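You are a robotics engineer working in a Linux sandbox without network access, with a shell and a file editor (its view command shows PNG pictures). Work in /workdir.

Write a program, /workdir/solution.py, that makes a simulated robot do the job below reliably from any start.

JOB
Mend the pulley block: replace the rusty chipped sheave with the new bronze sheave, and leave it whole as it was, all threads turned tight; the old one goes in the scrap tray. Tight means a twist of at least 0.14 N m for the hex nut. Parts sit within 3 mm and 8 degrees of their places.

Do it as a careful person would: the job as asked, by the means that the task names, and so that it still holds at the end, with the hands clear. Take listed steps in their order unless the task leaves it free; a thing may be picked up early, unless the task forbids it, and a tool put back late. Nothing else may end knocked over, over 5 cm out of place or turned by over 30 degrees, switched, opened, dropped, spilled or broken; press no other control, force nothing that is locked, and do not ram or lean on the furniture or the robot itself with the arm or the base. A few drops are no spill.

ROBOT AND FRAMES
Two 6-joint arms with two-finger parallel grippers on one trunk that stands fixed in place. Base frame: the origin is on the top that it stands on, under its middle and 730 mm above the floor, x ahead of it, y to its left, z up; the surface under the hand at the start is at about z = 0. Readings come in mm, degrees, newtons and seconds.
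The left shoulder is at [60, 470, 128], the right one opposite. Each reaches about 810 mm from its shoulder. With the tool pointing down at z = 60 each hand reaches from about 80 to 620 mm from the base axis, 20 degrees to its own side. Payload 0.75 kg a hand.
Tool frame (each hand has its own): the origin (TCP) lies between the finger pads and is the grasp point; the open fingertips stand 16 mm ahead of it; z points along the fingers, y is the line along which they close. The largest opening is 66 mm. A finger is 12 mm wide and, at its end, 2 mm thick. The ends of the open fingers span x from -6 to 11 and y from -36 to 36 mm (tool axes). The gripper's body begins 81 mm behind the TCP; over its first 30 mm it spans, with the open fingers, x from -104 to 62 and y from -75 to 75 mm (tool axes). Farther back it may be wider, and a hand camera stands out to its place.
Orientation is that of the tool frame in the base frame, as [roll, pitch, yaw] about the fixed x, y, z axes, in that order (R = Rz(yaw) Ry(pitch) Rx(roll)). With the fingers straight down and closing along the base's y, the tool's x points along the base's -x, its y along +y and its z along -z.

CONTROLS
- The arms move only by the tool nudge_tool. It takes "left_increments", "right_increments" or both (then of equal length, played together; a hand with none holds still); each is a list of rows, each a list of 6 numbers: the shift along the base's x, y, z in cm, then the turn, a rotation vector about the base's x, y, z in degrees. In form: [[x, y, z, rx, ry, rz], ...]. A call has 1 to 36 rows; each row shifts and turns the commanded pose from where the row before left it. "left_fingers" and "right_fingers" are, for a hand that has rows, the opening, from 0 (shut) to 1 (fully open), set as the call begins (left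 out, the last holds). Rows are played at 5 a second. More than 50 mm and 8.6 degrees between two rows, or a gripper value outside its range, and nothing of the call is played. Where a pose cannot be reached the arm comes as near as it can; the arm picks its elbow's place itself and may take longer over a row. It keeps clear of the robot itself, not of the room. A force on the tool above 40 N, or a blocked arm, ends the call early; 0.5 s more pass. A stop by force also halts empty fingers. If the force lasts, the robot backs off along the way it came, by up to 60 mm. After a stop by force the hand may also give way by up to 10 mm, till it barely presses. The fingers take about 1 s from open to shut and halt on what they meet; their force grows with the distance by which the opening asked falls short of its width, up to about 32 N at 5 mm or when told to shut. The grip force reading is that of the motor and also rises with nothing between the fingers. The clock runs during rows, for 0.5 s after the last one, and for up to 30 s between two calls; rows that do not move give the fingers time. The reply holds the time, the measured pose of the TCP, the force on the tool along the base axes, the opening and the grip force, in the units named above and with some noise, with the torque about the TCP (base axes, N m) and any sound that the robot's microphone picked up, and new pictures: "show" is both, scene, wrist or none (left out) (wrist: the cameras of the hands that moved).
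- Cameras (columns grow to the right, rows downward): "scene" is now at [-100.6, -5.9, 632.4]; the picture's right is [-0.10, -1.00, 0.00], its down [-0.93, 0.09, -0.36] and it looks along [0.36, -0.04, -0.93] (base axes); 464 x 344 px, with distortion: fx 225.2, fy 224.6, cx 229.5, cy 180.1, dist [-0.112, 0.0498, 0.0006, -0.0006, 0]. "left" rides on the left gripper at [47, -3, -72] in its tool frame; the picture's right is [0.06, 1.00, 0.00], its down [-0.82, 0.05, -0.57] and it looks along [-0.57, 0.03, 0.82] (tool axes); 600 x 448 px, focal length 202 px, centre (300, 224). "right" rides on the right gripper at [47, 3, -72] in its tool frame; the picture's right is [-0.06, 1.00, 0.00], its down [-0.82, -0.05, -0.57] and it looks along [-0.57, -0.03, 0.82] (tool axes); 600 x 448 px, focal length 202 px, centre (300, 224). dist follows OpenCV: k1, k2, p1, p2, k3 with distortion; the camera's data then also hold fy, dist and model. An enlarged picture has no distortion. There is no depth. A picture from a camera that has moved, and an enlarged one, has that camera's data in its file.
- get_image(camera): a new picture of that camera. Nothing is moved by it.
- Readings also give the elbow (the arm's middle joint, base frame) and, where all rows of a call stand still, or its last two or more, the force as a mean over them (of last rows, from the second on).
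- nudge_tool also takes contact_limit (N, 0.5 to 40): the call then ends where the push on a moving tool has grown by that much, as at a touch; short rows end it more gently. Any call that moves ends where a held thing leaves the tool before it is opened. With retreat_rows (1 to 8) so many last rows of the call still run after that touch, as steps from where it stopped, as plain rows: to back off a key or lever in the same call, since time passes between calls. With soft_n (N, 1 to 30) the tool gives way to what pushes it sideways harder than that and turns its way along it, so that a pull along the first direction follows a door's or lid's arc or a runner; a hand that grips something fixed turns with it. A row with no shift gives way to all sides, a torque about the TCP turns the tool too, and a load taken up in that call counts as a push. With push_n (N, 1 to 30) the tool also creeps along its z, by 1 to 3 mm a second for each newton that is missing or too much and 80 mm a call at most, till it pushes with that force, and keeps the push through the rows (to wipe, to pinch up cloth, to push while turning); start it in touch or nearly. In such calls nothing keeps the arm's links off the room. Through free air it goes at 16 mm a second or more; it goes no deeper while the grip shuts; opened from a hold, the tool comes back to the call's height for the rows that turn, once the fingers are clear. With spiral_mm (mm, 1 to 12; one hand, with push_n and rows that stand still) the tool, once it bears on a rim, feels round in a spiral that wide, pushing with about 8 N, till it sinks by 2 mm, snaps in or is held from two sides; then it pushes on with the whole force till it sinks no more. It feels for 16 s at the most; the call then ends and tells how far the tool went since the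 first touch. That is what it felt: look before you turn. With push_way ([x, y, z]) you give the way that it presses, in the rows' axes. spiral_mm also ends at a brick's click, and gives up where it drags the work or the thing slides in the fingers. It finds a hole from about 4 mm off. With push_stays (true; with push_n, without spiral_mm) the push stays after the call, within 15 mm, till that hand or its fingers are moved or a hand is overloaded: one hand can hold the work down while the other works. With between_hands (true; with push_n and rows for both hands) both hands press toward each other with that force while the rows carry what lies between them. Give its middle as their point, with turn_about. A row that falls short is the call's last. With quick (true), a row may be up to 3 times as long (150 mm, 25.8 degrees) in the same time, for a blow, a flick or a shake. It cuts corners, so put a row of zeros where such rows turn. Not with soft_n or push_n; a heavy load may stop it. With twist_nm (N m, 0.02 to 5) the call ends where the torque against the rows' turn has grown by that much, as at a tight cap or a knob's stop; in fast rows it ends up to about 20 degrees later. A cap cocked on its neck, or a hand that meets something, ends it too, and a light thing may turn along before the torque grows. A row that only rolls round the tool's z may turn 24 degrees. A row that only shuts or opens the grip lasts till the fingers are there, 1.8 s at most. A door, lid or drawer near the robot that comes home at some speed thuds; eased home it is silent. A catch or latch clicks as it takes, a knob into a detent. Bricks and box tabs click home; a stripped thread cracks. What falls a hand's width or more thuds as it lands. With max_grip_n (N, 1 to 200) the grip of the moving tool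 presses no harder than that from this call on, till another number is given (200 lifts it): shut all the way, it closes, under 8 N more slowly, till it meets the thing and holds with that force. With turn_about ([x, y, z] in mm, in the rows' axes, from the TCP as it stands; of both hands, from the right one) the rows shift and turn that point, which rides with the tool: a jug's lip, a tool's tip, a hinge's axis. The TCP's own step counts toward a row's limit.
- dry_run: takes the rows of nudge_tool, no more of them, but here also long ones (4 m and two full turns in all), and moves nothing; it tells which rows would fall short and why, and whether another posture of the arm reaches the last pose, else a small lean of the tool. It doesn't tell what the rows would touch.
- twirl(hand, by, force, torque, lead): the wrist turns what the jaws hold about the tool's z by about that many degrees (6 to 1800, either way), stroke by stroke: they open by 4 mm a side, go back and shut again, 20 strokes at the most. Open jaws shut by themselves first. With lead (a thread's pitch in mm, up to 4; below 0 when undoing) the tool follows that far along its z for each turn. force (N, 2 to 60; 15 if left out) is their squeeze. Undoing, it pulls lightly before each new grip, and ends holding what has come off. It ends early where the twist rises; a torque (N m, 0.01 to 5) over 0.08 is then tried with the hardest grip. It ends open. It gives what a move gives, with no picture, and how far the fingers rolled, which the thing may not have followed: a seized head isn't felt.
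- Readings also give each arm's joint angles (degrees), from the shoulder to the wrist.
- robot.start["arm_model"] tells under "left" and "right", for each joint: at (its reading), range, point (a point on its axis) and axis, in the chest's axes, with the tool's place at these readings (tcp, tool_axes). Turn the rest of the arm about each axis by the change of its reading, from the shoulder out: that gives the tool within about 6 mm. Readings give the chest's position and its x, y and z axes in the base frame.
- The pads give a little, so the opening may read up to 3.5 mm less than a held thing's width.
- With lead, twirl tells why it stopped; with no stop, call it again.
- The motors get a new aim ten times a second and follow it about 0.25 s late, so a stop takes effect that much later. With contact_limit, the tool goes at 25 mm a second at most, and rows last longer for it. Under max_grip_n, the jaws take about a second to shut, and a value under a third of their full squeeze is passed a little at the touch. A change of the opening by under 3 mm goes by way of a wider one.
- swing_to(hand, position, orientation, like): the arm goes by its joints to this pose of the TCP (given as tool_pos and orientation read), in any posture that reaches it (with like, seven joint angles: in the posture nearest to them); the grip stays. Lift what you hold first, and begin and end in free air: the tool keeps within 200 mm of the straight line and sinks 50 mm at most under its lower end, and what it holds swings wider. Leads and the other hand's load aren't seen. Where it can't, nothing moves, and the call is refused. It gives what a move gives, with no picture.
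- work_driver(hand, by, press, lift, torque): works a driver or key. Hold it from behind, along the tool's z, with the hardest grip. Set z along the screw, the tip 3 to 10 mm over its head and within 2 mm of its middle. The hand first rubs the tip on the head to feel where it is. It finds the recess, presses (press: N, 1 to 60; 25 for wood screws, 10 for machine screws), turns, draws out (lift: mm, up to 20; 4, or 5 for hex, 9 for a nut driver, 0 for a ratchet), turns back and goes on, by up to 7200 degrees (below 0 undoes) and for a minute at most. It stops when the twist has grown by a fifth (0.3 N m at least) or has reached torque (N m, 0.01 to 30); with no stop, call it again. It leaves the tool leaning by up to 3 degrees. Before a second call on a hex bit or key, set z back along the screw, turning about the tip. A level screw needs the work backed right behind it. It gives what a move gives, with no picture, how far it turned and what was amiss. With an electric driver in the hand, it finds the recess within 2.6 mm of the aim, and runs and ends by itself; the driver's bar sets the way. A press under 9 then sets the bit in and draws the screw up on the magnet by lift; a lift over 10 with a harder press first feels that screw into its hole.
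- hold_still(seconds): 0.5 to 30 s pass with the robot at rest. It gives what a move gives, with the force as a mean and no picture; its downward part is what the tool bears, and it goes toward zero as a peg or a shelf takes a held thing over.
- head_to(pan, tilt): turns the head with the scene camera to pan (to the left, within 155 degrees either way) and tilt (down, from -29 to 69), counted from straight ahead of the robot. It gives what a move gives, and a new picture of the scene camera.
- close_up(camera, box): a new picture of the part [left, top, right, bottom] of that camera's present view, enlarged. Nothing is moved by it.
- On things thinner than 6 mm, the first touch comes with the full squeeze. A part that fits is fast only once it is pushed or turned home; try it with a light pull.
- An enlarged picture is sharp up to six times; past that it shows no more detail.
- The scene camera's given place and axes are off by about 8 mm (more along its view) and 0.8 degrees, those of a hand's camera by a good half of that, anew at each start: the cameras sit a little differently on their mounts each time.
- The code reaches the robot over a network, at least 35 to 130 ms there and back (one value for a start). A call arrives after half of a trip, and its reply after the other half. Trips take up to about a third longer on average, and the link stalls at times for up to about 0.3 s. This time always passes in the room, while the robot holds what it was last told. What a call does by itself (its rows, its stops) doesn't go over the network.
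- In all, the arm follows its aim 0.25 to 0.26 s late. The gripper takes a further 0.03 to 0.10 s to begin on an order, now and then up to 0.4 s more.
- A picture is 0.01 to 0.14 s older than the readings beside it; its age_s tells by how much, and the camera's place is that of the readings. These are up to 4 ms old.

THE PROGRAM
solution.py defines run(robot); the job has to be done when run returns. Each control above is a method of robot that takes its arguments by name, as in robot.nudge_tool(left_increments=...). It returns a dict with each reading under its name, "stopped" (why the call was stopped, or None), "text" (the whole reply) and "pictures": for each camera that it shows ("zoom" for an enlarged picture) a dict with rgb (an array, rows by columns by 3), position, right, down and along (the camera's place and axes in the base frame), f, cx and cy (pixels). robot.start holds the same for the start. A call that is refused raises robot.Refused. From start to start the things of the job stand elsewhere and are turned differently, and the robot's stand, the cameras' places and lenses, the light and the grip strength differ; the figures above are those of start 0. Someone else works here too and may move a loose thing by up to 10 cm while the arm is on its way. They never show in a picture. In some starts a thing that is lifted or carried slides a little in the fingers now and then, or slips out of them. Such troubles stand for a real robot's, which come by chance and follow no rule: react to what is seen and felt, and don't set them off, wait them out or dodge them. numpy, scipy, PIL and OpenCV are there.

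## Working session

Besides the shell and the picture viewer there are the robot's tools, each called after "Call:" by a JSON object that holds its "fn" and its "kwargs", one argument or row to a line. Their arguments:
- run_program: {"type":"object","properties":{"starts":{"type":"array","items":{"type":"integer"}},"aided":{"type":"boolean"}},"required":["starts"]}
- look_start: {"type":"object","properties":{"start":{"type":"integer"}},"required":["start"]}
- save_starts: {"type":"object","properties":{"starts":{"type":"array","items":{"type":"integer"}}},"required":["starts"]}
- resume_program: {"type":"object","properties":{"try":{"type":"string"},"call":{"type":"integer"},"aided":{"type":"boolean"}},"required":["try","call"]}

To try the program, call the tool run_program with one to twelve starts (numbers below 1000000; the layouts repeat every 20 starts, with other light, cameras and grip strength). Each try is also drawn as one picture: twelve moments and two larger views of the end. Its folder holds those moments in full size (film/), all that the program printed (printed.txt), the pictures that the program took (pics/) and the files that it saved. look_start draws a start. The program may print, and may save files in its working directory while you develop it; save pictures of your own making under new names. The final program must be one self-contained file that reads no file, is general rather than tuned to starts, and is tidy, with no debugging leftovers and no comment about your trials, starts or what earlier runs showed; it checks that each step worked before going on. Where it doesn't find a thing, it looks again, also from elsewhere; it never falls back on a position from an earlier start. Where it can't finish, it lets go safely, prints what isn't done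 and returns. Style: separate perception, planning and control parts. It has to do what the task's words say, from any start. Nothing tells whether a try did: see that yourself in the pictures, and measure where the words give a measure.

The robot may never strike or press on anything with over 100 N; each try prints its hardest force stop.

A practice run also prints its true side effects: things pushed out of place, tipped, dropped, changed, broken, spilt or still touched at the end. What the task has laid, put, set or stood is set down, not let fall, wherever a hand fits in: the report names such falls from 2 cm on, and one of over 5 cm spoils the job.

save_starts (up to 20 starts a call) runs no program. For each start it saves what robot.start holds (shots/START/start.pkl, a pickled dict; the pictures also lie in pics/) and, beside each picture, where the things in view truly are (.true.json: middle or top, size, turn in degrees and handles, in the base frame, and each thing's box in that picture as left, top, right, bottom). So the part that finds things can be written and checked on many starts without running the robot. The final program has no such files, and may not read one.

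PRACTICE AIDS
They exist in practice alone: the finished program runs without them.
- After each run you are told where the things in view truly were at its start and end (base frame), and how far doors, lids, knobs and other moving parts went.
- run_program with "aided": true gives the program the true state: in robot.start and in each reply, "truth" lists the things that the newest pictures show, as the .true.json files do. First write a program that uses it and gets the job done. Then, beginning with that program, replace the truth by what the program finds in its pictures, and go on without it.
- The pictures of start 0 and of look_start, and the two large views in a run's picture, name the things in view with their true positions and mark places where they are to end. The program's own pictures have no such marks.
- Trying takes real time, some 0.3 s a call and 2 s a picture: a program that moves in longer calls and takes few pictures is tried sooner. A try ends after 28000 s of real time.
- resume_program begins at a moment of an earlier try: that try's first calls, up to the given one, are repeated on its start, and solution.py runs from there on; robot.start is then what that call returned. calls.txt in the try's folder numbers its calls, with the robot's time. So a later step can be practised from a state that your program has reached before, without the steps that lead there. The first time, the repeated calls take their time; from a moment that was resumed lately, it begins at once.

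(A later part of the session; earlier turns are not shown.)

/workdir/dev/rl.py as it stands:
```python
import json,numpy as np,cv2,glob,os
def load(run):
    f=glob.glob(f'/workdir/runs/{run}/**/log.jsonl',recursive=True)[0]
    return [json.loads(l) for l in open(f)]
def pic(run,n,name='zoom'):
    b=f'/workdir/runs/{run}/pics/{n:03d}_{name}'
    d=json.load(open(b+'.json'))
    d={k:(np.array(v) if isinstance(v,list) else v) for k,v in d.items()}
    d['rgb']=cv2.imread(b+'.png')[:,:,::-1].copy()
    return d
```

```bash
cd /workdir; cat src/30_arm.py; cat mk.sh; cat dev/dbg.py dev/log.py; cat dev/ex8.py
```

```text
# ======================================================================================
# Control: one arm with soft, sticky joints and readings that are a little off
# ======================================================================================

FULL_OPENING = 66.0
STILL = [0.0] * 6


class Trouble(Exception):
    """A step of the job did not work."""


class Link:
    """The robot, and its newest readings."""

    def __init__(self, robot):
        self.robot, self.readings = robot, robot.start

    def call(self, control, **arguments):
        reply = getattr(self.robot, control)(**arguments)
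        if "clock" in reply:
            self.readings = reply
        return reply


class Arm:
    """Moves one tool to true poses. The errors of its readings are kept up to date by its HandCamera."""

    SAG = np.array([0, 0.003, 0.0012, 0, 0, 0]) * DEG  # per mm of the tool's lever about the joint
    GIVE = np.array([0, 0.00035, 0.0002, 0, 0, 0]) * DEG  # the same, per newton of load
    BAND = np.array([0.12, 0.35, 0.25, 0.17, 0.28, 0.15]) * DEG
    SCATTER = np.array([0.09, 0.15, 0.18, 0.13, 0.15, 0.15]) * DEG
    RUN_UP = np.array([0.4, 0.5, 0.6, 0.6, 0.6, 0.6]) * DEG

    def __init__(self, link, side):
        self.link, self.side = link, side
        self.chain = Chain(link.readings, side)
        self.errors = np.zeros(9)  # of the six joints' readings, and of the shoulder's place
        self.load = 0.0  # weight in the hand, N
        self.extra_sag = np.zeros(6)
        self.command = None  # the joint command in force, where it is known

    def reading(self, name):
        return np.array(self.link.readings[f"{self.side}_{name}"], float)

    @property
    def opening(self):
        return float(self.reading("gripper_width"))

    @property
    def angles(self):
        """Joint readings, refined by the finer reading of the tool's pose."""
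        coarse = self.reading("joint angles")[JOINTS] * DEG
        rotation = Rotation.from_euler("xyz", self.reading("orientation"), degrees=True).as_matrix()
        frame, jacobian = self.chain.forward(coarse)
        weights = np.r_[[1 / 0.1] * 3, [1 / (0.05 * DEG)] * 3]
        system = np.vstack([jacobian * weights[:, None], np.eye(6) / (0.04 * DEG)])
        misses = np.r_[difference(pose(self.reading("tool_pos"), rotation), frame) * weights, np.zeros(6)]
        return coarse + np.linalg.lstsq(system, misses, rcond=None)[0]

    def tool_at(self, angles, errors):
        return pose(errors[6:]) @ self.chain.forward(angles + errors[:6])[0]

    @property
    def tool(self):
        """Best knowledge of the tool's true pose."""
        return self.tool_at(self.angles, self.errors)

    def angles_for(self, target):
        """Joint readings that put the tool truly at target, or None where it is out of reach."""
        angles = self.chain.solve(pose(-self.errors[6:]) @ target, self.seed(target))
        if angles is None:
            return None
        angles -= self.errors[:6]
        angles[5] = wrap(angles[5])
        margin = np.array([3, 3, 6, 3, 3, 2]) * DEG
        within = (angles > self.chain.limits[:, 0] + margin) & (angles < self.chain.limits[:, 1] - margin)
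        return angles if within.all() else None

    def seed(self, target):
        """An elbow-up posture that faces target with the tool's x heading as target's does."""
        reach = target[:3, 3] - self.chain.shoulder
        rest = self.chain.tool[:3, 3] - self.chain.shoulder
        swing = wrap(np.arctan2(reach[1], reach[0]) - np.arctan2(rest[1], rest[0]))
        angles = np.array([self.chain.rest[0] + swing * self.chain.axes[0, 2], 20 * DEG, 80 * DEG, 0, 80 * DEG, 0])
        frame, jacobian = self.chain.forward(angles)
        angles[5] = wrap(heading(target) - heading(frame)) * np.sign(jacobian[5, 5])
        return angles

    def nudge(self, rows, **options):
        if "opening" in options:
            options[f"{self.side}_fingers"] = float(np.clip(options.pop("opening") / FULL_OPENING, 0, 1))
        return self.link.call("nudge_tool", **{f"{self.side}_increments": [list(map(float, row)) for row in rows]},
                              **options)

    def path_to(self, target, step):
        """Joint readings along the straight way to target, a row apart."""
        first, last, start = self.angles, self.angles_for(target), self.tool
        if last is None:
            raise Trouble(f"the {self.side} arm cannot reach {np.round(target[:3, 3])}")
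        unrolled = self.tool_at(np.r_[last[:5], first[5]], self.errors)
        way = difference(unrolled, start)
        turn = np.linalg.norm(way[3:]) + abs(last[5] - first[5])
        count = int(np.ceil(max(np.linalg.norm(way[:3]) / step, turn / (7.5 * DEG), 1e-3)))
        path = [first]
        for share in np.arange(1, count) / count:
            guess = first + share * (last - first)
            between = pose(-self.errors[6:]) @ displaced(start, share * way)
            angles = self.chain.solve(between, np.r_[guess[:5], first[5]] + self.errors[:6])
            path.append(guess if angles is None else np.r_[(angles - self.errors[:6])[:5], guess[5]])
        return np.array(path + [last])

    def rows_through(self, commands):
        frames = [self.chain.forward(command)[0] for command in commands]
        rows = []
        for before, after in zip(frames, frames[1:]):
            row = difference(after, before) / np.r_[[10.0] * 3, [DEG] * 3]
            parts = int(max(np.linalg.norm(row[:3]) / 4.9, np.linalg.norm(row[3:]) / 8.5)) + 1
            rows += [row / parts] * parts
        return rows

    def sag(self, angles):
        """How far beyond each joint its command must lie to just bear the weight."""
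        levers = self.chain.forward(angles)[1][2]
        return levers * (self.SAG + self.load * self.GIVE) + self.extra_sag

    def band(self, angles):
        """How far each joint stops short of its command by friction."""
        return self.BAND + 0.53 * self.SAG * np.abs(self.chain.forward(angles)[1][2])

    def synchronise(self):
        """Gives the arm a known command where it stands. Only in free air."""
        angles = self.angles
        command = angles + self.sag(angles)
        frame = self.chain.forward(command)[0]
        self.link.call("swing_to", hand=self.side, position=frame[:3, 3].tolist(),
                       orientation=Rotation.from_matrix(frame[:3, :3]).as_euler("xyz", degrees=True).tolist(),
                       like=self.reading("joint angles").tolist())
        self.command = command

    def play(self, aims, **options):
        """Sends the joints' aims (sag not included), a row apart. Tells whether all rows were played."""
        commands = [aim + self.sag(aim) for aim in aims]
        rows = self.rows_through([self.command] + commands)
        for first in range(0, len(rows), 36):
            reply = self.nudge(rows[first:first + 36], **options)
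            if reply["stopped"] or "out of reach" in reply["text"]:
                self.command = self.angles
                return False
        self.command = commands[-1]
        return True

    def learn_sag(self, goal, gain):
        """Takes a share of what the joints missed in free air into their sag."""
        miss = np.clip(self.angles - goal, -0.8 * DEG, 0.8 * DEG)
        self.extra_sag = np.clip(self.extra_sag - gain * miss, -2.5 * DEG, 2.5 * DEG)

    def move(self, target, step=35.0, free=True, **options):
        """Goes straight to target, leading each joint by its friction. Tells whether it got there unstopped."""
        path = self.path_to(target, step)
        ahead = np.array([path[min(row + 2, len(path) - 1)] - path[max(row - 1, 0)] for row in range(len(path))])
        senses = np.sign(ahead) * (np.ptp(path, axis=0) > 0.08 * DEG)
        aims = [angles + sense * self.band(angles) for angles, sense in zip(path, senses)]
        done = self.play(aims + [aims[-1], path[-1]], **options)
        if done and free:
            self.learn_sag(path[-1], 0.4)
        return done

    def sink(self, depth, press=False):
        """Lowers the tool a little by the shoulder alone, so that the other joints stay where they stick."""
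        angles = self.angles
        shoulder = np.eye(6)[1] / -self.chain.forward(angles)[1][2, 1]
        lead = np.sign(shoulder * depth) * self.band(angles)
        aims = [angles + lead + shoulder * way for way in np.linspace(0, depth, int(abs(depth) / 1.5) + 2)]
        return self.play(aims + [aims[-1], aims[-1] - lead * (not press)])

    def above(self, target, height):
        """The pose from which sinking by height ends at target."""
        way = self.chain.forward(self.angles)[1][:3, 1]
        return pose(way * height / way[2]) @ target

    def relax(self):
        """Ends any pressing."""
        return self.play([self.angles])

    def trim(self, target, tolerance):
        """One fine step toward target, by those few joints that promise the best result.

        A stuck joint cannot creep, so each of them backs off a little and slides up to its place.
        """
        angles = self.angles
        miss = difference(target, self.tool) / tolerance
        jacobian = self.chain.forward(angles)[1] / tolerance[:, None]
        best = np.inf, None
        for choice in range(1, 64):
            used = (choice >> np.arange(6)) & 1 == 1
            change = np.zeros(6)
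            change[used] = np.linalg.lstsq(jacobian[:, used], miss, rcond=None)[0]
            cost = ((miss - jacobian @ change) ** 2).sum() + 0.4 * ((jacobian * self.SCATTER)[:, used] ** 2).sum()
            best = min(best, (cost, change), key=lambda pair: pair[0])
        change = best[1]
        sense = np.where(np.abs(change) > self.RUN_UP, np.sign(change), change != 0)
        goal, lead = angles + change, sense * self.band(angles)
        run_up = np.where(np.abs(change) > self.RUN_UP, angles + lead, goal - sense * 1.6 * self.RUN_UP - lead)
        if self.play([run_up, run_up, goal + lead - sense * self.RUN_UP, goal + lead, goal + lead, goal]):
            self.learn_sag(goal, 0.55)

    def settle(self, target, across=0.5, along=1.0, lean=1.3 * DEG, tries=6):
        """Trims until the tool is this near to target."""
        tolerance = np.array([across, across, along, lean, lean, lean])
        for _ in range(tries):
            miss = difference(target, self.tool) / tolerance
            if max(np.hypot(*miss[:2]), abs(miss[2]), np.hypot(*miss[3:5]), abs(miss[5])) < 1:
                return True
            self.trim(target, tolerance)
        return False

    def roll(self, turn, rise=0.0, step=23.5 * DEG, **options):
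        """Turns the last joint alone, after raising the command by rise."""
        count = int(np.ceil(abs(turn) / step))
        frame, jacobian = self.chain.forward(self.command)
        rows = [np.r_[UP * rise / 10, 0, 0, 0]] * bool(rise) + [np.r_[0, 0, 0, jacobian[3:, 5] * turn / count / DEG]] * count
        reply = self.nudge(rows, **options)
        if reply["stopped"]:
            self.command = self.angles
        else:
            self.command = self.chain.solve(raised(frame, rise), self.command) + turn * np.eye(6)[5]
        return not reply["stopped"]

    def set_fingers(self, opening, **options):
        self.nudge([STILL], opening=opening, **options)
        return self.opening

#!/bin/bash
# usage: mk.sh [experiment files]  -> development build
cd /workdir; cat src/*.py "$@" dev/log.py dev/dbg.py > solution.py; python3 -m py_compile solution.py; date

# ---------- development only ----------
import time as _time
_T0=_time.process_time()
_fit_init=Fit.__init__
_N=[0]; _ROBOT=[None]
def _dbg_fit(self,view,shape,place,prior,start,spans):
    _fit_init(self,view,shape,place,prior,start,spans)
    im=view.rgb[:,:,::-1].astype(np.uint8).copy()
    px=self.outline.in_view(view,self.relative)[0]; sh=view.shows(px)
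    for q,m,s in zip(px,self.met,sh):
        if abs(q).max()<5000: cv2.circle(im,(int(q[0]*16),int(q[1]*16)),14,(0,255,0) if m else (255,0,255) if s else (255,128,0),-1,cv2.LINE_AA,4)
    n=_ROBOT[0]._n if _ROBOT[0] else 0
    cv2.putText(im,f"{self.matches} {self.share:.2f}",(3,40),0,0.7,(0,255,255),2)
    _N[0]+=1; cv2.imwrite(f"fit_{n:03d}_{_N[0]:03d}.jpg",im,[1,90])
    print(f"   [{n}] fit {getattr(shape,'__name__','?')} n={self.matches} share={self.share:.2f}")
Fit.__init__=_dbg_fit
_move=Arm.move
def _dbg_move(self,target,*a,**k):
    ok=_move(self,target,*a,**k); d=difference(self.tool,target)
    print(f"   [{_ROBOT[0]._n}] {self.side[0]} move to {np.round(target[:3,3],1)} err {np.round(d[:3],1)} {np.round(d[3:]/DEG,1)} F {self.reading('wrist_force')} w {self.opening}",'' if ok else 'STOP')
    return ok
Arm.move=_dbg_move
_trim=Arm.trim
def _dbg_trim(self,target,*a,**k):
    q=self.angles; ok=_trim(self,target,*a,**k); d=difference(self.tool,target)
    print(f"   [{_ROBOT[0]._n}] {self.side[0]} trim err {np.round(d[:3],1)} {np.round(d[3:]/DEG,1)} dq {np.round((self.angles-q)/DEG,1)} sag {np.round(self.extra_sag/DEG,1)}")
    return ok
Arm.trim=_dbg_trim
_call=Link.call
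def _dbg_call(self,control,**k):
    r=_call(self,control,**k)
    extra=[l for l in r['text'].split('\n') if not l.startswith(('left_','right_','clock','chest','head pan')) and 'joints allow' not in l and 'of its own' not in l]
    if extra and extra!=['taken']: print(f"   [{_ROBOT[0]._n}] {control} t={r.get('clock')}:",' | '.join(extra).replace('; the commanded pose is now the measured one',''))
    return r
Link.call=_dbg_call
_run=run
def run(robot):
    np.set_printoptions(precision=2,suppress=True,linewidth=200)
    _ROBOT[0]=Logged(robot)
    import sys,io,contextlib,traceback
    with open('out.txt','w') as f, contextlib.redirect_stdout(f):
        try: _run(_ROBOT[0])
        except Exception: traceback.print_exc(file=f)
        print('cpu',round(_time.process_time()-_T0,1))
    print(''.join(l for l in open('out.txt') if not l.startswith('   ['))[-160:])

class Logged:
    """development only: writes every call and reply to log.jsonl"""
    def __init__(self, robot):
        import json
        self._r=robot; self.start=robot.start; self.Refused=robot.Refused; self._n=0; self._p=0
        self._f=open('log.jsonl','w'); self._w('start',{},robot.start)
    def _w(self,name,kw,r):
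        import json
        d={k:v for k,v in r.items() if k!='pictures'}
        pics=list((r.get('pictures') or {}).keys())
        if pics and name!='start': self._p+=1
        self._f.write(json.dumps(dict(n=self._n,call=name,kw=kw,pic=self._p if pics else None,pics=pics,r=d),default=lambda o:o.tolist())+'\n'); self._f.flush()
    def note(self,**kw):
        import json
        self._f.write(json.dumps(dict(n=self._n,call='note',kw=kw,pic=None,pics=[],r={}),default=lambda o:o.tolist())+'\n'); self._f.flush()
    def __getattr__(self,name):
        fn=getattr(self._r,name)
        def call(**kw):
            self._n+=1
            r=fn(**kw); self._w(name,kw,r); return r
        return call
def run(robot):
    link=Link(robot)
    T={t['name']:t for t in robot.start['truth']}; B=level(T['upper cheek']['centre'],T['upper cheek']['yaw']*DEG)
    layout={286:9,218:3,272:13,277:19}[int(T['upper cheek']['centre'][0])]
    spots={9:[(225,-110)],13:[(240,-130)],3:[(280,-90),(280,-10),(330,-90)],19:[(350,-20),(200,-20),(215,-110)]}[layout]
    L=Arm(link,'left'); A=Arm(link,'right'); cam=HandCamera(link,A)
    L.synchronise(); A.synchronise()
    L.move(pointing_down((300,400),250,np.pi))
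    A.move(pointing_down(B[:3,3],110,heading(B)))
    cam.calibrate()
    def tr(names=('hex nut','hook block')): return [(t['name'][:2],*map(int,t['centre']),int(t['yaw']),t['tilt']) for t in link.call('get_image',camera='right')['truth'] if t['name'] in names]
    def block(doubt=5,yd=3*DEG,hide=None):
        nonlocal B
        v=cam.look_at(box_around(B,72+doubt,35+doubt,50))
        if hide is not None: v.hide(cv2.convexHull(v.project(hide).astype(np.float32))[:,0])
        b=cam.locate(v,closed_block_outline,B,doubt,yd)
        if b is not None: B=b
        print('block',b is not None,B[:3,3],round(heading(B)/DEG,1))
    block(25,9*DEG)
    def yaw_for(xy,j6):
        q=A.angles_for(pointing_down(xy,70,-1.5)); return -1.5-(j6-q[5])
    def state(): return f"w {A.opening} p {A.tool[:3,3]} j6 {A.angles[5]/DEG:.1f} F {A.reading('wrist_force')} M {A.reading('wrist_torque')@A.chain.forward(A.angles)[0][:3,2]:.3f} t {link.readings['clock']}"
    def recentre(end,z):
        block(); tgt=pointing_down(apply(B,(end*STUD_X,0,0)),z,heading(A.tool)); d=difference(tgt,A.tool)
        if np.hypot(*d[:2])>1.3 or abs(d[2])>1.3:
            A.set_fingers(30); A.settle(tgt,0.7,0.9,2*DEG)
    def take_off(end,spot):
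        S=B@level((end*STUD_X,0),0,NUT_SEAT); yaw=yaw_for(S[:3,3],135*DEG)
        tgt=pointing_down(S[:3,3],NUT_SEAT+FINGERTIP+15,yaw)
        A.move(tgt,opening=40); block(); S=B@level((end*STUD_X,0),0,NUT_SEAT)
        v=cam.look_at(box_around(S,14,14,10)); rel=inverse(v.camera)@S
        f=coarse_search(v,nut_outline,rel,1.0,30*DEG,finest=0.4)
        fit=Fit(v,nut_outline,lambda x:rel@level(x[:2],x[2]),np.diag([1,1,1.]),[f[0,3],f[1,3],heading(f)],(0.8,0.5,0.3))
        S=S@level(fit.values[:2],fit.values[2]); print('nut',fit.values[:2],fit.values[2]/DEG)
        yaw+=wrap(heading(S)-yaw,60*DEG)
        z=NUT_SEAT+FINGERTIP+2.2; tgt=pointing_down(S[:3,3],z,yaw); A.move(tgt,5); A.settle(tgt,0.7,1.5)
        A.set_fingers(19); A.sink(A.tool[2,3]-NUT_SEAT-FINGERTIP+2.5); print('TOUCH strap',A.tool[2,3]-NUT_SEAT,state()); A.set_fingers(30); A.move(tgt,5); A.settle(tgt,0.6,0.7)
        A.set_fingers(0)
        for k in range(8):
            A.roll(-(0.7 if k<5 else 3)*DEG); print('first',round(A.command[5]/DEG,1),state())
        for k in range(8):
            w=A.set_fingers(0); turn=-140*DEG-A.command[5]; rise=min(-turn/2/np.pi*1.25,NUT_SEAT+FINGERTIP+1.2+7.2-z); z+=rise
            A.roll(turn,rise); print(k,w,state())
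            if k==7: break
            A.set_fingers(22); A.roll(300*DEG)
            if k%3==0: recentre(end,z)
        print(tr())
        up=raised(A.tool,12); A.move(up,3,free=False); print('lifted',state(),tr())
        H=inverse(pointing_down((0,0),FINGERTIP+1.2,0))
        H=cam.in_hand(cam.look_at(box_around(A.tool@H,13,13,8)),loose_nut_outline,H,(0,0)); print('held',H[:3,3],log_rot(H[:3,:3]@np.diag([1,-1,-1]))/DEG)
        yaw=yaw_for(spot,0)
        A.move(pointing_down(spot,up[2,3],yaw)); A.move(pointing_down(spot,H[2,3]+4,yaw),15); A.sink(A.tool[2,3]-H[2,3]+2); print('down',state())
        A.relax(); A.set_fingers(26); A.move(pointing_down(spot,80,yaw),15); print(tr())
        return level(spot,yaw)
    def put_on(end,N):
        yaw=heading(N)
        for h,doubt in ((40,12),(9,3),(1.3,2)):
            tgt=pointing_down(N[:3,3],FINGERTIP+h,yaw); A.move(tgt,35 if h>5 else 4,opening=36)
            if h<5: A.settle(tgt,0.6,0.7)
            N=cam.locate(cam.look_at(box_around(N,10+doubt,10+doubt,8)),loose_nut_outline,N,doubt,30*DEG,(0,0)); print('nut',N[:3,3],heading(N)/DEG)
            yaw+=wrap(heading(N)-yaw,60*DEG)
        A.sink(A.tool[2,3]-FINGERTIP+2.5); print('TOUCH table',A.tool[2,3],state()); A.move(tgt,4)
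        A.settle(pointing_down(N[:3,3],FINGERTIP+h,yaw),0.6,0.7)
        A.set_fingers(0); H=inverse(A.tool)@level(N[:3,3],heading(A.tool)); print('grip',state(),H[:3,3]); H=pose(H[:3,3]*(1,0,1),np.diag([1.,-1,-1]))
        A.move(pointing_down(N[:3,3],85,yaw),15)
        H=cam.in_hand(cam.look_at(box_around(A.tool@H,13,13,8)),loose_nut_outline,H,(0,0)); print('held',H[:3,3],log_rot(H[:3,:3]@np.diag([1,-1,-1]))/DEG)
        yaw=heading(B)+(np.pi if end>0 else 0)+35*DEG
        def goal(): return pointing_down(apply(B,(end*STUD_X,0,0)),STUD_TOP,yaw)@pose(-H[:3,3])
        A.move(raised(goal(),16)); block(hide=box_around(A.tool@H,7.5,6.5,6.5))
        A.move(A.above(goal(),4),4)
        for _ in range(8):
            block(hide=box_around(A.tool@H,7.5,6.5,6.5))
            gap=A.tool[2,3]-goal()[2,3]; d=difference(A.above(goal(),gap),A.tool); print('miss',d[:3],gap)
            if np.hypot(*d[:2])<0.5 and gap<7: break
            A.trim(A.above(goal(),np.clip(gap,3,5)),np.r_[0.3,0.3,1.5,[1.5*DEG]*3])
        cam.look_at(box_around(A.tool@H,13,13,8))
        A.sink(A.tool[2,3]-goal()[2,3]+5.5,press=True); print('sunk',difference(A.tool,goal())[:3],state(),tr()); cam.look_at(box_around(A.tool@H,13,13,8))
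        z=A.tool[2,3]; total=0
        for k in range(13):
            A.set_fingers(0); turn=165*DEG-A.command[5]; rise=max(-turn/2/np.pi*1.25,NUT_SEAT+FINGERTIP+2.2-z); z+=rise; q=A.angles[5]
            ok=A.roll(turn,rise,23.5*DEG if total+turn<5*2*np.pi else 8*DEG,twist_nm=0.13); total+=A.angles[5]-q; print(k,ok,round(total/2/np.pi,2),state(),tr())
            if not ok and total>5*2*np.pi: break
            if k==0: A.relax()
            A.set_fingers(22); A.roll(-60*DEG*int((A.command[5]/DEG+150)/60)-1e-3)
            if k%3==1: recentre(end,z)
            cam.look_at(box_around(B@level((end*STUD_X,0),0,NUT_SEAT),14,14,14))
        for k in range(14):
            if A.command[5]>165*DEG: A.set_fingers(22); A.roll(-120*DEG); A.set_fingers(0)
            if k==6: A.sink(8,press=True)
            A.roll(1.5*DEG); print('twist',round(A.command[5]/DEG,1),state(),tr() if k%2 else '')
        A.relax(); A.set_fingers(30); A.move(raised(A.tool,50),10); block(10,40*DEG); print(tr())
    if len(spots)==1:
        put_on(1,take_off(1,spots[0])); return
    take_off(1,spots[0]); take_off(-1,spots[1])
    def tour(P,zs,name):
        for z,dy in zs:
            try: A.move(pointing_down(P[:3,3],z,heading(P)+dy*DEG),opening=66)
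            except Trouble: continue
            v=cam.look_at(box_around(P,75,45,50)); robot.note(name=name,rel=inverse(v.camera)@P)
    def grab(z,opening):
        yaw=heading(B); tgt=pointing_down(apply(B,(-3,0,0)),z+FINGERTIP,yaw)
        A.move(pointing_down(tgt[:3,3],75,yaw),opening=opening)
        if opening<60: block(); tgt=pointing_down(apply(B,(-3,0,0)),z+FINGERTIP,heading(B))
        A.move(tgt,6); A.settle(tgt,0.6,0.7); A.set_fingers(0); print('grab',state())
    tour(B,[(100,0)],'nutless')
    grab(CHEEK_SEAT+PLATE+1.8,40); H=inverse(A.tool)@raised(B,CHEEK_SEAT)
    A.move(raised(A.tool,32),4,free=False); print('lifted',state(),tr(('upper cheek','hook block'))); v=cam.look_at(box_around(A.tool@H,70,35,12)); robot.note(name='cheek held',rel=inverse(cam.mount)@H)
    C=level(spots[2],heading(B))
    A.move(raised(C,62)@inverse(H)); link.call('get_image',camera='right'); A.move(raised(C,5)@inverse(H),15); A.sink((A.tool@H)[2,3]+2); print('down',state(),(A.tool@H)[2,3]); C=A.tool@H; C=level(C[:3,3],heading(C))
    A.relax(); A.set_fingers(40); A.move(raised(A.tool,30),10)
    tour(C,[(90,0)],'cheek'); tour(B,[(100,0),(85,70)],'with old')
    grab(7+9,66); H=inverse(A.tool)@raised(B,7)
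    A.move(raised(A.tool,52),5,free=False); print('lifted',state(),tr(('rusty chipped sheave','hook block'))); v=cam.look_at(box_around(A.tool@H,35,35,20)); robot.note(name='old held',rel=inverse(cam.mount)@H)
    C=level(T['scrap tray']['centre'],T['scrap tray']['yaw']*DEG,4)
    A.move(raised(C,56)@inverse(H)); link.call('get_image',camera='right'); A.move(raised(C,5)@inverse(H),10); A.sink((A.tool@H)[2,3]-4+2); print('down',state(),(A.tool@H)[2,3])
    A.relax(); A.set_fingers(66); A.move(raised(A.tool,40),10)
    tour(C,[(110,0)],'tray'); tour(B,[(100,0),(85,70),(75,-50)],'bare')
    A.move(pointing_down((300,-400),250,np.pi)); link.call('get_image',camera='scene'); link.call('close_up',camera='scene',box=[140,90,340,240])
```

View /workdir/start0/pics/000_scene.png

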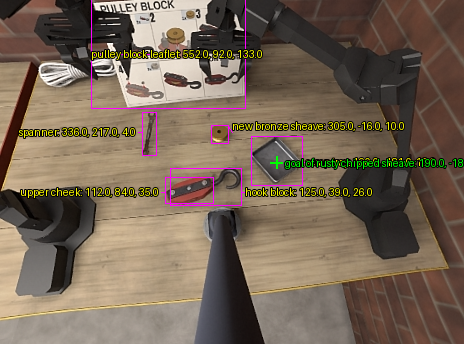

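```bash
cd /workdir; cat tab.py; cat dev/replay.py; cat dev/calls.py; cat mont.py; ls shots/0 shots/0/pics; ls runs; ls runs/010*; python3 - <<'E'
import json,glob
for s in range(20):
    t=json.load(open(f'shots/{s}/pics/000_scene.true.json'))
    if s==0: print(json.dumps(t)[:3000])
E
```

```text
import json,pickle
for s in range(20):
    T={}
    for c in ['scene','left','right']:
        for t in json.load(open(f'shots/{s}/pics/000_{c}.true.json'))['things']:
            T[t['name']]=t
    d=pickle.load(open(f'shots/{s}/start.pkl','rb'))
    print(s, d['left_tool_pos'], d['right_tool_pos'], d['head pan, tilt'], d['chest position'])
    for n,t in T.items():
        print('   ',n, t.get('centre',t.get('top')), t['size'], t['yaw'], t.get('foot_top_z'))
"""replays a run's own solution.py on its logged replies and collects every Fit"""
import sys,os,glob,pickle,io,contextlib,tempfile; sys.path.insert(0,'/workdir/dev')
from rl import *
class End(BaseException): pass
class Fake:
    class Refused(Exception): pass
    def __init__(s,run,upto=10**9):
        s.run=run; s.L=[e for e in load(run) if e['call']!='note']; s.i=0; s.upto=upto
        s.nums=sorted({int(os.path.basename(f).split('_')[0]) for f in glob.glob(f'/workdir/runs/{run}/pics/*.png')})
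        s.start=s.reply(s.L[0]); s._n=0
    def reply(s,e):
        r=dict(e['r'])
        if e['pics']:
            if e['pic']>=len(s.nums): raise End
            r['pictures']={p:pic(s.run,s.nums[e['pic']],p) for p in e['pics']}
        return r
    def note(s,**k): pass
    def __getattr__(s,name):
        def call(**kw):
            s.i+=1
            if s.i>=len(s.L) or s.L[s.i]['call']!=name or s.i>s.upto: raise End
            s._n=s.L[s.i]['n']
            if 'refused' in s.L[s.i]['r']: raise s.Refused(s.L[s.i]['r']['refused'])
            return s.reply(s.L[s.i])
        return call
def fits(run,upto=10**9):
    src=open(f'/workdir/runs/{run}/solution.py').read().split('\nclass Logged')[0]
    G={}; exec(src,G); out=[]; F=Fake(run,upto); init=G['Fit'].__init__
    def hook(self,view,shape,*a,**k):
        init(self,view,shape,*a,**k)
        out.append(dict(run=run,n=F._n,shape=getattr(shape,'__name__','?'),rel=self.relative,share=self.share,matches=self.matches,hidden=view.hidden.copy(),camera=view.camera,
            pic=dict(rgb=view.rgb.astype(np.uint8),f=view.focal[0],cx=view.centre[0]+.5,cy=view.centre[1]+.5,position=view.camera[:3,3],right=view.camera[:3,0],down=view.camera[:3,1],along=view.camera[:3,2])))
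    G['Fit'].__init__=hook
    with contextlib.redirect_stdout(io.StringIO()):
        try: G['run'](F)
        except (End,Exception) as e: pass
    return out
def view_of(f,G):
    v=G['View'](f['pic']); v.hidden=f['hidden']; return v
if __name__=='__main__':
    out=[]
    for run in sys.argv[2:]:
        o=fits(run); print(run,len(o)); out+=o
    pickle.dump(out,open(sys.argv[1],'wb'))
import sys; sys.path.insert(0,'/workdir/dev')
from rl import *
run,a,b=sys.argv[1],int(sys.argv[2]),int(sys.argv[3]); side=sys.argv[4] if len(sys.argv)>4 else 'right'
for e in load(run):
    r=e['r']
    if a<=e['n']<=b and 'clock' in r:
        kw=e['kw']; rows=kw.get(side+'_increments')
        print(e['n'],e['call'][:5],np.round(np.sum(rows,0),1) if rows else '',{k:round(v,2) for k,v in kw.items() if isinstance(v,(int,float))},r['clock'],r[side+'_tool_pos'],'j6',r[side+'_joint angles'][6],'w',r[side+'_gripper_width'],r[side+'_grip_force'],'F',r[side+'_wrist_force'],'M',r[side+'_wrist_torque'])
import sys,cv2,numpy as np,os
def mont(files,out,cols=3,w=600,h=448,label=True):
    ims=[]
    for f in files:
        im=cv2.imread(f) if isinstance(f,str) else f
        im=cv2.resize(im,(w,h),interpolation=cv2.INTER_AREA if im.shape[1]>w else cv2.INTER_CUBIC)
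        if label and isinstance(f,str): cv2.putText(im,os.path.basename(f)[:-4],(3,14),0,0.5,(0,255,0),1)
        ims.append(im)
    while len(ims)%cols: ims.append(np.zeros_like(ims[0]))
    cv2.imwrite(out,np.vstack([np.hstack(ims[i:i+cols]) for i in range(0,len(ims),cols)]))
if __name__=='__main__':
    cols=int(sys.argv[1]); w=int(sys.argv[2])
    mont(sys.argv[3:],'/workdir/v/m.png',cols,w,w*448//600)
shots/0:
pics
start.pkl

shots/0/pics:
000_left.json
000_left.png
000_left.true.json
000_right.json
000_right.png
000_right.true.json
000_scene.json
000_scene.png
000_scene.true.json
002_start14
003_start1
003_start9
004_start9
005_start9
006_start17
006_start37
006_start5
006_start7
007_start1
007_start13
007_start9
008_start1
008_start13
008_start19
008_start9
009_start13
009_start19
009_start3
009_start9
010_start0
010_start1
010_start15
runs/010_start0:
calls.txt
film
film.png
fit_000_001.jpg
fit_000_002.jpg
fit_147_003.jpg
fit_154_004.jpg
log.jsonl
out.txt
pics
printed.txt
solution.py

runs/010_start1:
calls.txt
film
film.png
fit_000_001.jpg
fit_000_002.jpg
fit_010_003.jpg
fit_017_004.jpg
log.jsonl
out.txt
pics
printed.txt
solution.py

runs/010_start15:
calls.txt
film
film.png
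fit_000_001.jpg
fit_000_002.jpg
fit_010_003.jpg
fit_017_004.jpg
log.jsonl
out.txt
pics
printed.txt
solution.py
{"time_s": 0.0, "things": [{"name": "hook block", "centre": [125.0, 39.0, 26.0], "size": [225.0, 78.0, 51.0], "yaw": -77.0, "tilt": 0, "foot_top_z": [0.0, 51.0], "box": [170, 168, 241, 205]}, {"name": "new bronze sheave", "centre": [305.0, -16.0, 10.0], "size": [56.0, 56.0, 20.0], "yaw": -66.0, "tilt": 0, "foot_top_z": [0.0, 20.0], "box": [211, 125, 228, 143]}, {"name": "upper cheek", "centre": [112.0, 84.0, 35.0], "size": [132.0, 58.0, 12.0], "yaw": -77.0, "tilt": 0, "foot_top_z": [28.0, 41.0], "box": [165, 177, 213, 203]}, {"name": "scrap", "top": [190.0, -181.0, 4.0], "size": [104.0, 114.0], "yaw": -59.0}, {"name": "pulley block leaflet", "centre": [552.0, 92.0, 133.0], "size": [420.0, 193.0, 265.0], "yaw": -89.0, "tilt": 0, "foot_top_z": [0.0, 265.0], "box": [91, -3, 245, 108]}, {"name": "scrap tray", "centre": [190.0, -181.0, 13.0], "size": [110.0, 120.0, 26.0], "yaw": -59.0, "tilt": 0, "foot_top_z": [0.0, 26.0], "box": [251, 136, 302, 185]}, {"name": "spanner", "centre": [336.0, 217.0, 4.0], "size": [174.0, 30.0, 9.0], "yaw": -6.0, "tilt": 1, "foot_top_z": [-2.0, 9.0], "handles": [[337.0, 216.0, 4.0]], "box": [142, 112, 156, 155]}]}
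```

```bash
cd /workdir; cat > dev/lay.py <<'E'
import json,pickle,numpy as np
def layout(s):
    T={}
    for c in ['scene','left','right']:
        for t in json.load(open(f'/workdir/shots/{s}/pics/000_{c}.true.json'))['things']:
            T[t['name']]=t
    return T
if __name__=='__main__':
  for s in range(20):
    T=layout(s); d=pickle.load(open(f'shots/{s}/start.pkl','rb'))
    def f(n):
        if n not in T: return n[:5]+' -'
        t=T[n]; c=t['centre']; return f"{n[:5]} ({c[0]:.0f},{c[1]:.0f}) {t['yaw']:.0f} [L{np.hypot(c[0]-60,c[1]-470):.0f} R{np.hypot(c[0]-60,c[1]+470):.0f}]"
    print(s,'|'.join(f(n) for n in ['upper cheek','new bronze sheave','scrap tray','spanner']),[n for n in T if n not in ('upper cheek','new bronze sheave','scrap tray','spanner','scrap','hook block','pulley block leaflet','hex nut','rusty chipped sheave')], np.round(d['left_tool_pos']),np.round(d['right_tool_pos']),d['head pan, tilt'])
E
python3 dev/lay.py; python3 mont.py 4 464 shots/{0,1,2,3,4,5,6,7,8,9,10,11}/pics/000_scene.png
```

```text
0 upper (112,84) -77 [L389 R556]|new b (305,-16) -66 [L544 R516]|scrap (190,-181) -59 [L664 R317]|spann (336,217) -6 [L374 R740] [] [290. 205. 302.] [351. -51. 217.] [-5.6, 68.8]
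1 upper (344,-11) -117 [L559 R540]|new b (199,251) 140 [L259 R734]|scrap (115,-251) -52 [L723 R226]|spann (300,147) 0 [L402 R662] [] [278.  84. 278.] [ 314. -166.  260.] [-0.6, 63.9]
2 upper (355,-30) -128 [L581 R530]|new b (106,302) -116 [L174 R773]|scrap (211,-272) -104 [L757 R249]|spann (261,132) 35 [L393 R635] [] [345.  80. 218.] [ 325. -141.  266.] [-4.2, 63.1]
3 upper (218,-35) -92 [L529 R463]|new b (270,229) -125 [L320 R730]|scrap (355,-228) -82 [L758 R382]|spann (340,72) 5 [L487 R610] [] [346.  78. 218.] [ 287. -209.  295.] [13.8, 63.6]
4 upper (195,-31) -54 [L519 R459]|new b (196,257) -131 [L253 R740]|scrap (194,-282) -74 [L764 R231]|spann (262,127) 7 [L398 R630] [] [344.  84. 218.] [ 314. -164.  264.] [-3.0, 63.1]
5 upper (169,123) -87 [L364 R603]|new b (320,94) 106 [L457 R621]|scrap (339,-123) -124 [L655 R445]|spann (315,274) -4 [L322 R786] [] [297. 294. 325.] [290.  -4. 216.] [4.0, 61.7]
6 upper (292,33) -148 [L495 R554]|new b (186,282) -28 [L226 R762]|scrap (289,-268) -105 [L773 R305]|spann (257,145) 10 [L380 R646] [] [324. 146. 255.] [342. -94. 218.] [3.2, 61.4]
7 upper (356,43) -57 [L520 R592]|new b (244,367) 128 [L211 R857]|scrap (239,-224) -98 [L717 R304]|spann (303,234) 38 [L339 R745] [] [366. 204. 219.] [ 330. -128.  219.] [5.3, 56.2]
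8 upper (411,-73) -99 [L647 R530]|new b (301,128) -165 [L418 R645]|scrap (184,-128) -84 [L611 R364]|spann (221,39) -5 [L460 R534] [] [340. 101. 249.] [ 364. -206.  219.] [-10.9, 58.6]
9 upper (286,-57) -72 [L573 R471]|new b (110,154) -43 [L320 R626]|scrap (242,-312) -82 [L803 R241]|spann (258,67) -6 [L449 R572] [] [290.  13. 217.] [ 303. -289.  338.] [0.5, 62.4]
10 upper (207,138) -92 [L363 R626]|new b (316,58) -137 [L485 R587]|scrap (156,-143) -78 [L620 R341]|spann (356,254) -23 [L366 R782] ['hank of rope'] [436. 397. 219.] [289. -22. 216.] [-0.1, 58.5]
11 upper (274,12) -40 [L506 R527]|new b (109,208) 139 [L267 R680]|scrap (240,-238) -117 [L731 R294]|spann (330,195) 29 [L385 R718] [] [332. 125. 243.] [ 318. -156.  275.] [-11.6, 68.8]
12 upper (157,14) -59 [L466 R494]|new b (283,248) 114 [L315 R752]|scrap (228,-217) -88 [L707 R304]|spann (235,160) -1 [L356 R654] [] [318. 157. 246.] [ 318. -155.  218.] [4.4, 67.4]
13 upper (272,-52) -42 [L563 R469]|new b (55,229) 142 [L241 R699]|scrap (318,-283) -92 [L796 R319]|spann (359,101) -9 [L475 R645] [] [347.  70. 218.] [ 295. -196.  293.] [-3.3, 62.1]
14 upper (213,-154) -141 [L642 R351]|new b (272,158) -124 [L377 R663]|scrap (390,-168) 155 [L718 R447]|spann - ['hank of rope'] [396. 470. 204.] [ 304. -332.  344.] [-17.1, 65.1]
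15 upper (147,27) -59 [L451 R505]|new b (100,297) 7 [L178 R768]|scrap (241,-260) -110 [L752 R277]|spann (197,143) 5 [L355 R628] [] [308. 177. 273.] [ 333. -122.  218.] [-3.5, 68.8]
16 upper (276,82) -124 [L444 R593]|new b (287,393) -153 [L240 R892]|scrap (275,-199) -60 [L703 R346]|spann (278,224) -15 [L329 R727] [] [310. 282. 313.] [289. -18. 217.] [3.1, 52.9]
17 upper (152,-73) -98 [L551 R408]|new b (218,246) 88 [L274 R733]|scrap (304,-258) -94 [L768 R323]|spann (415,25) -16 [L569 R609] [] [290.   9. 217.] [ 297. -295.  333.] [-1.0, 62.2]
18 upper (363,31) -81 [L533 R585]|new b (91,70) -7 [L401 R541]|scrap (185,-58) -70 [L543 R431]|spann (238,228) -13 [L300 R720] [] [322. 150. 245.] [ 336. -112.  217.] [16.4, 61.0]
19 upper (277,-18) -52 [L534 R501]|new b (95,61) -60 [L410 R532]|scrap (280,-298) -106 [L799 R279]|spann (301,91) -1 [L449 R611] [] [284.  62. 272.] [ 426. -324.  219.] [-9.4, 59.4]
```

View /workdir/v/m.png

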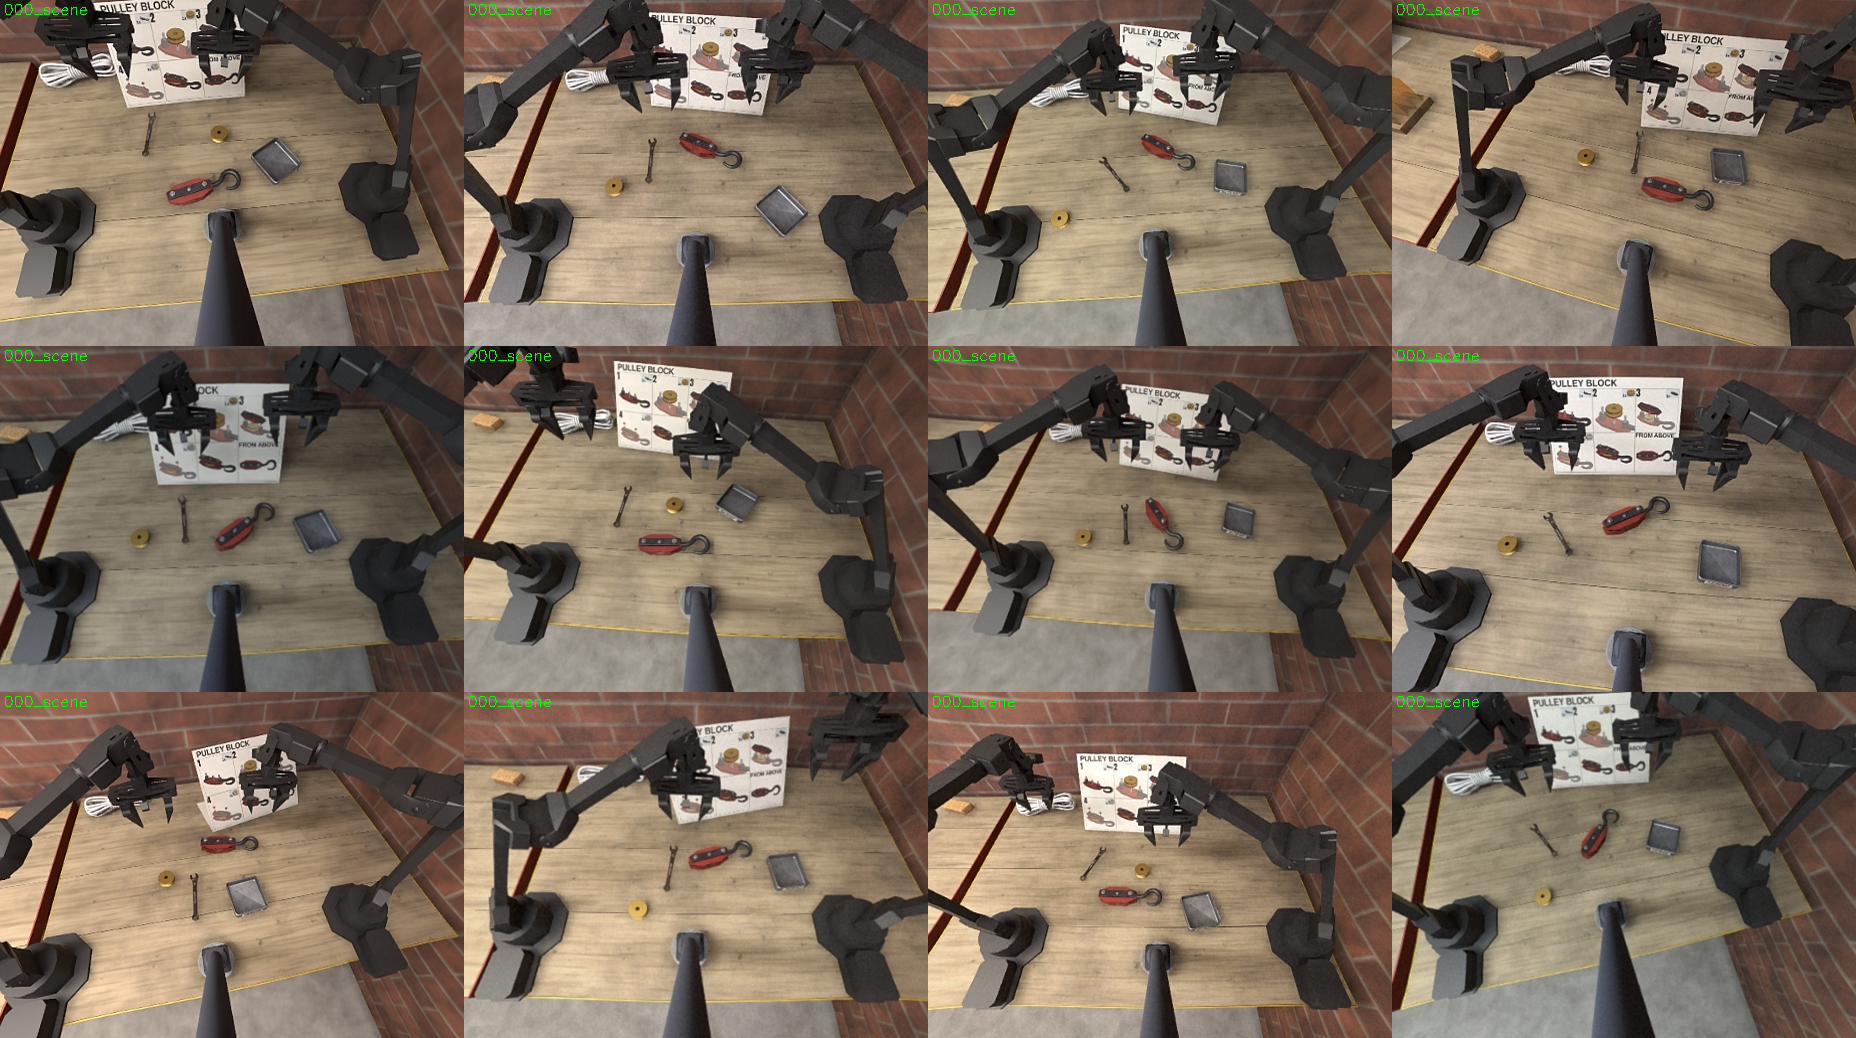

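```bash
cd /workdir; cat dev/rl.py; python3 - <<'E'
import sys; sys.path.insert(0,'dev')
from rl import *
import glob,os
for run in ('009_start3','009_start19'):
    nums=sorted({int(os.path.basename(f).split('_')[0]) for f in glob.glob(f'/workdir/runs/{run}/pics/*.png')})
    last=None
    for e in load(run):
        if e['pic']: last=e
        if e['call']=='note': print(run,e['kw']['name'],nums[last['pic']] if last['pic']<len(nums) else None,last['pics'])
E
grep -h "held\|lifted\|down" runs/009_start*/out.txt | cut -c1-200
```

```text
import json,numpy as np,cv2,glob,os
def load(run):
    f=glob.glob(f'/workdir/runs/{run}/**/log.jsonl',recursive=True)[0]
    return [json.loads(l) for l in open(f)]
def pic(run,n,name='zoom'):
    b=f'/workdir/runs/{run}/pics/{n:03d}_{name}'
    d=json.load(open(b+'.json'))
    d={k:(np.array(v) if isinstance(v,list) else v) for k,v in d.items()}
    d['rgb']=cv2.imread(b+'.png')[:,:,::-1].copy()
    return d
009_start3 nutless 180 ['zoom']
009_start3 cheek held 188 ['zoom']
009_start3 cheek 197 ['zoom']
009_start3 with old 200 ['zoom']
009_start3 with old 202 ['zoom']
009_start3 old held 211 ['zoom']
009_start3 tray 220 ['zoom']
009_start3 bare 223 ['zoom']
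009_start3 bare 225 ['zoom']
009_start3 bare 227 ['zoom']
009_start19 nutless 187 ['zoom']
009_start19 cheek held 194 ['zoom']
009_start19 cheek 204 ['zoom']
009_start19 with old 206 ['zoom']
009_start19 with old 209 ['zoom']
009_start19 old held 221 ['zoom']
009_start19 tray 231 ['zoom']
009_start19 bare 233 ['zoom']
009_start19 bare 235 ['zoom']
009_start19 bare 237 ['zoom']
lifted w 12.0 p [302.12 -79.38  79.04] j6 -139.4 F [2.1 4.3 0.5] M -0.003 t 117.0 [('ho', 309, -82, 26, -42, 0), ('he', 238, -22, 44, -42, 0), ('he', 307, -84, 65, 167, 1)]
held [ 0.35 -0.05 16.79] [ 0.02 -0.86  0.29]
down w 12.0 p [ 238.92 -131.26   16.51] j6 0.2 F [0.2 1.3 2.3] M 0.046 t 126.7
held [ 0.37 -0.04 16.75] [0.25 0.16 0.19]
lifted w 12.0 p [305.57 -52.29  75.34] j6 -139.4 F [3.6 5.1 0.9] M -0.041 t 122.7 [('ho', 307, -55, 26, -52, 0), ('he', 249, 17, 44, -52, 0), ('he', 306, -56, 62, 167, 2)]
held [ 0.23 -0.03 16.62] [-0.51 -1.33  0.41]
down w 12.0 p [350.49 -19.51  16.87] j6 0.2 F [2.2 4.5 1. ] M -0.011 t 131.6
lifted w 12.0 p [247.36  20.74  75.87] j6 -139.8 F [ 2.   4.2 -0.1] M -0.001 t 243.8 [('ho', 306, -55, 26, -53, 0), ('he', 248, 16, 62, 177, 1), ('he', 349, -25, 3, 25, 0)]
held [-0.5  -0.04 16.7 ] [-0.23 -0.39  0.45]
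down w 12.0 p [200.17 -20.59  16.74] j6 -0.1 F [-0.4 -1.5 -0.1] M 0.021 t 253.2
lifted w 23.6 p [272.48 -15.5   76.1 ] j6 -63.8 F [-2.1 -2.8 -6.4] M 0.012 t 267.7 [('ho', 306, -56, 26, -52, 0), ('up', 276, -21, 59, -53, 1)]
down w 23.6 p [ 213.07 -108.61   23.24] j6 -61.8 F [-0.8 -0.6 -2.8] M -0.027 t 274.0 0.48949383377774325
lifted w 55.2 p [271.88 -13.44  77.84] j6 -63.5 F [ 2.4  3.4 -3.1] M 0.001 t 304.1 [('ho', 306, -56, 26, -52, 0), ('ru', 276, -20, 63, -52, 1)]
down w 55.2 p [ 281.04 -295.67   29.61] j6 -36.9 F [-1.1 -1.6  2.2] M 0.056 t 311.7 4.435143409785457
lifted w 11.9 p [219.38 -83.85  73.13] j6 -139.3 F [ 0.2  3.1 -0.2] M -0.029 t 114.9 [('ho', 219, -81, 26, -92, 0), ('he', 220, 11, 44, -92, 0), ('he', 217, -82, 59, 119, 2)]
held [-0.8  -0.06 17.17] [-0.36  0.41  0.86]
down w 11.9 p [280.68 -90.78  17.28] j6 -0.5 F [-0.3 -2.9  0.6] M 0.012 t 124.7
lifted w 11.9 p [225.09   7.72  77.66] j6 -138.9 F [-3.7 -9.1 -2.8] M -0.026 t 238.3 [('ho', 219, -81, 26, -93, 0), ('he', 222, 11, 64, 121, 0), ('he', 278, -87, 3, -28, 0)]
held [-0.09 -0.08 17.34] [0.14 0.49 1.08]
down w 11.9 p [281.3  -11.65  17.5 ] j6 -0.5 F [-0.1 -1.2  0. ] M -0.002 t 247.8
lifted w 23.8 p [220.81 -36.99  75.61] j6 -16.3 F [-2.  -3.9 -7.5] M 0.003 t 261.6 [('ho', 218, -83, 26, -92, 0), ('up', 218, -37, 59, -92, 1)]
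down w 23.8 p [328.68 -88.84  23.15] j6 -30.8 F [-4.8 -5.2 -4.6] M 0.005 t 268.0 0.9538131655692759
lifted w 55.1 p [218.87 -37.43  78.72] j6 -16.0 F [ 0.  -0.6 -4.7] M 0.026 t 293.7 [('ho', 218, -84, 26, -90, 0), ('ru', 216, -39, 64, -92, 1)]
down w 55.1 p [ 353.24 -227.71   30.55] j6 -59.1 F [-3.6 -1.8  0.6] M 0.004 t 301.9 5.099832217179081
lifted w 11.9 p [ 298.39 -107.6    77.88] j6 -139.3 F [1.7 3.8 0.3] M -0.040 t 135.6 [('ho', 301, -102, 26, -72, 0), ('he', 271, -14, 44, -72, 0), ('he', 298, -104, 63, 166, 1)]
held [ 0.16 -0.02 17.69] [-0.05  0.16  0.36]
down w 11.9 p [ 224.16 -111.38   17.19] j6 -0.1 F [1.3 2.1 0.5] M 0.004 t 145.0
held [ 0.03 -0.04 17.54] [0.16 0.08 0.07]
```

```bash
cd /workdir; p=runs/009_start19/pics; python3 mont.py 3 600 $p/194_zoom.png $p/195_right.png $p/196_right.png $p/220_right.png $p/221_zoom.png $p/222_right.png 2>&1 | tail -1 || true; ls $p | grep png | sed -n '190,226p' | tr '\n' ' '
```

```text
AttributeError: 'NoneType' object has no attribute 'shape'
```

```bash
cd /workdir; p=runs/009_start19/pics; ls $p | grep png | tail -22 | tr '\n' ' '; python3 mont.py 3 600 $(ls $p/19[3-9]*png $p/22[0-5]*png)
```

```text
165_zoom.png 174_right.png 176_right.png 177_zoom.png 185_right.png 187_zoom.png 189_zoom.png 193_right.png 194_zoom.png 197_right.png 204_zoom.png 206_zoom.png 209_zoom.png 220_right.png 221_zoom.png 223_right.png 231_zoom.png 233_zoom.png 235_zoom.png 237_zoom.png 239_scene.png 240_zoom.png 
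```

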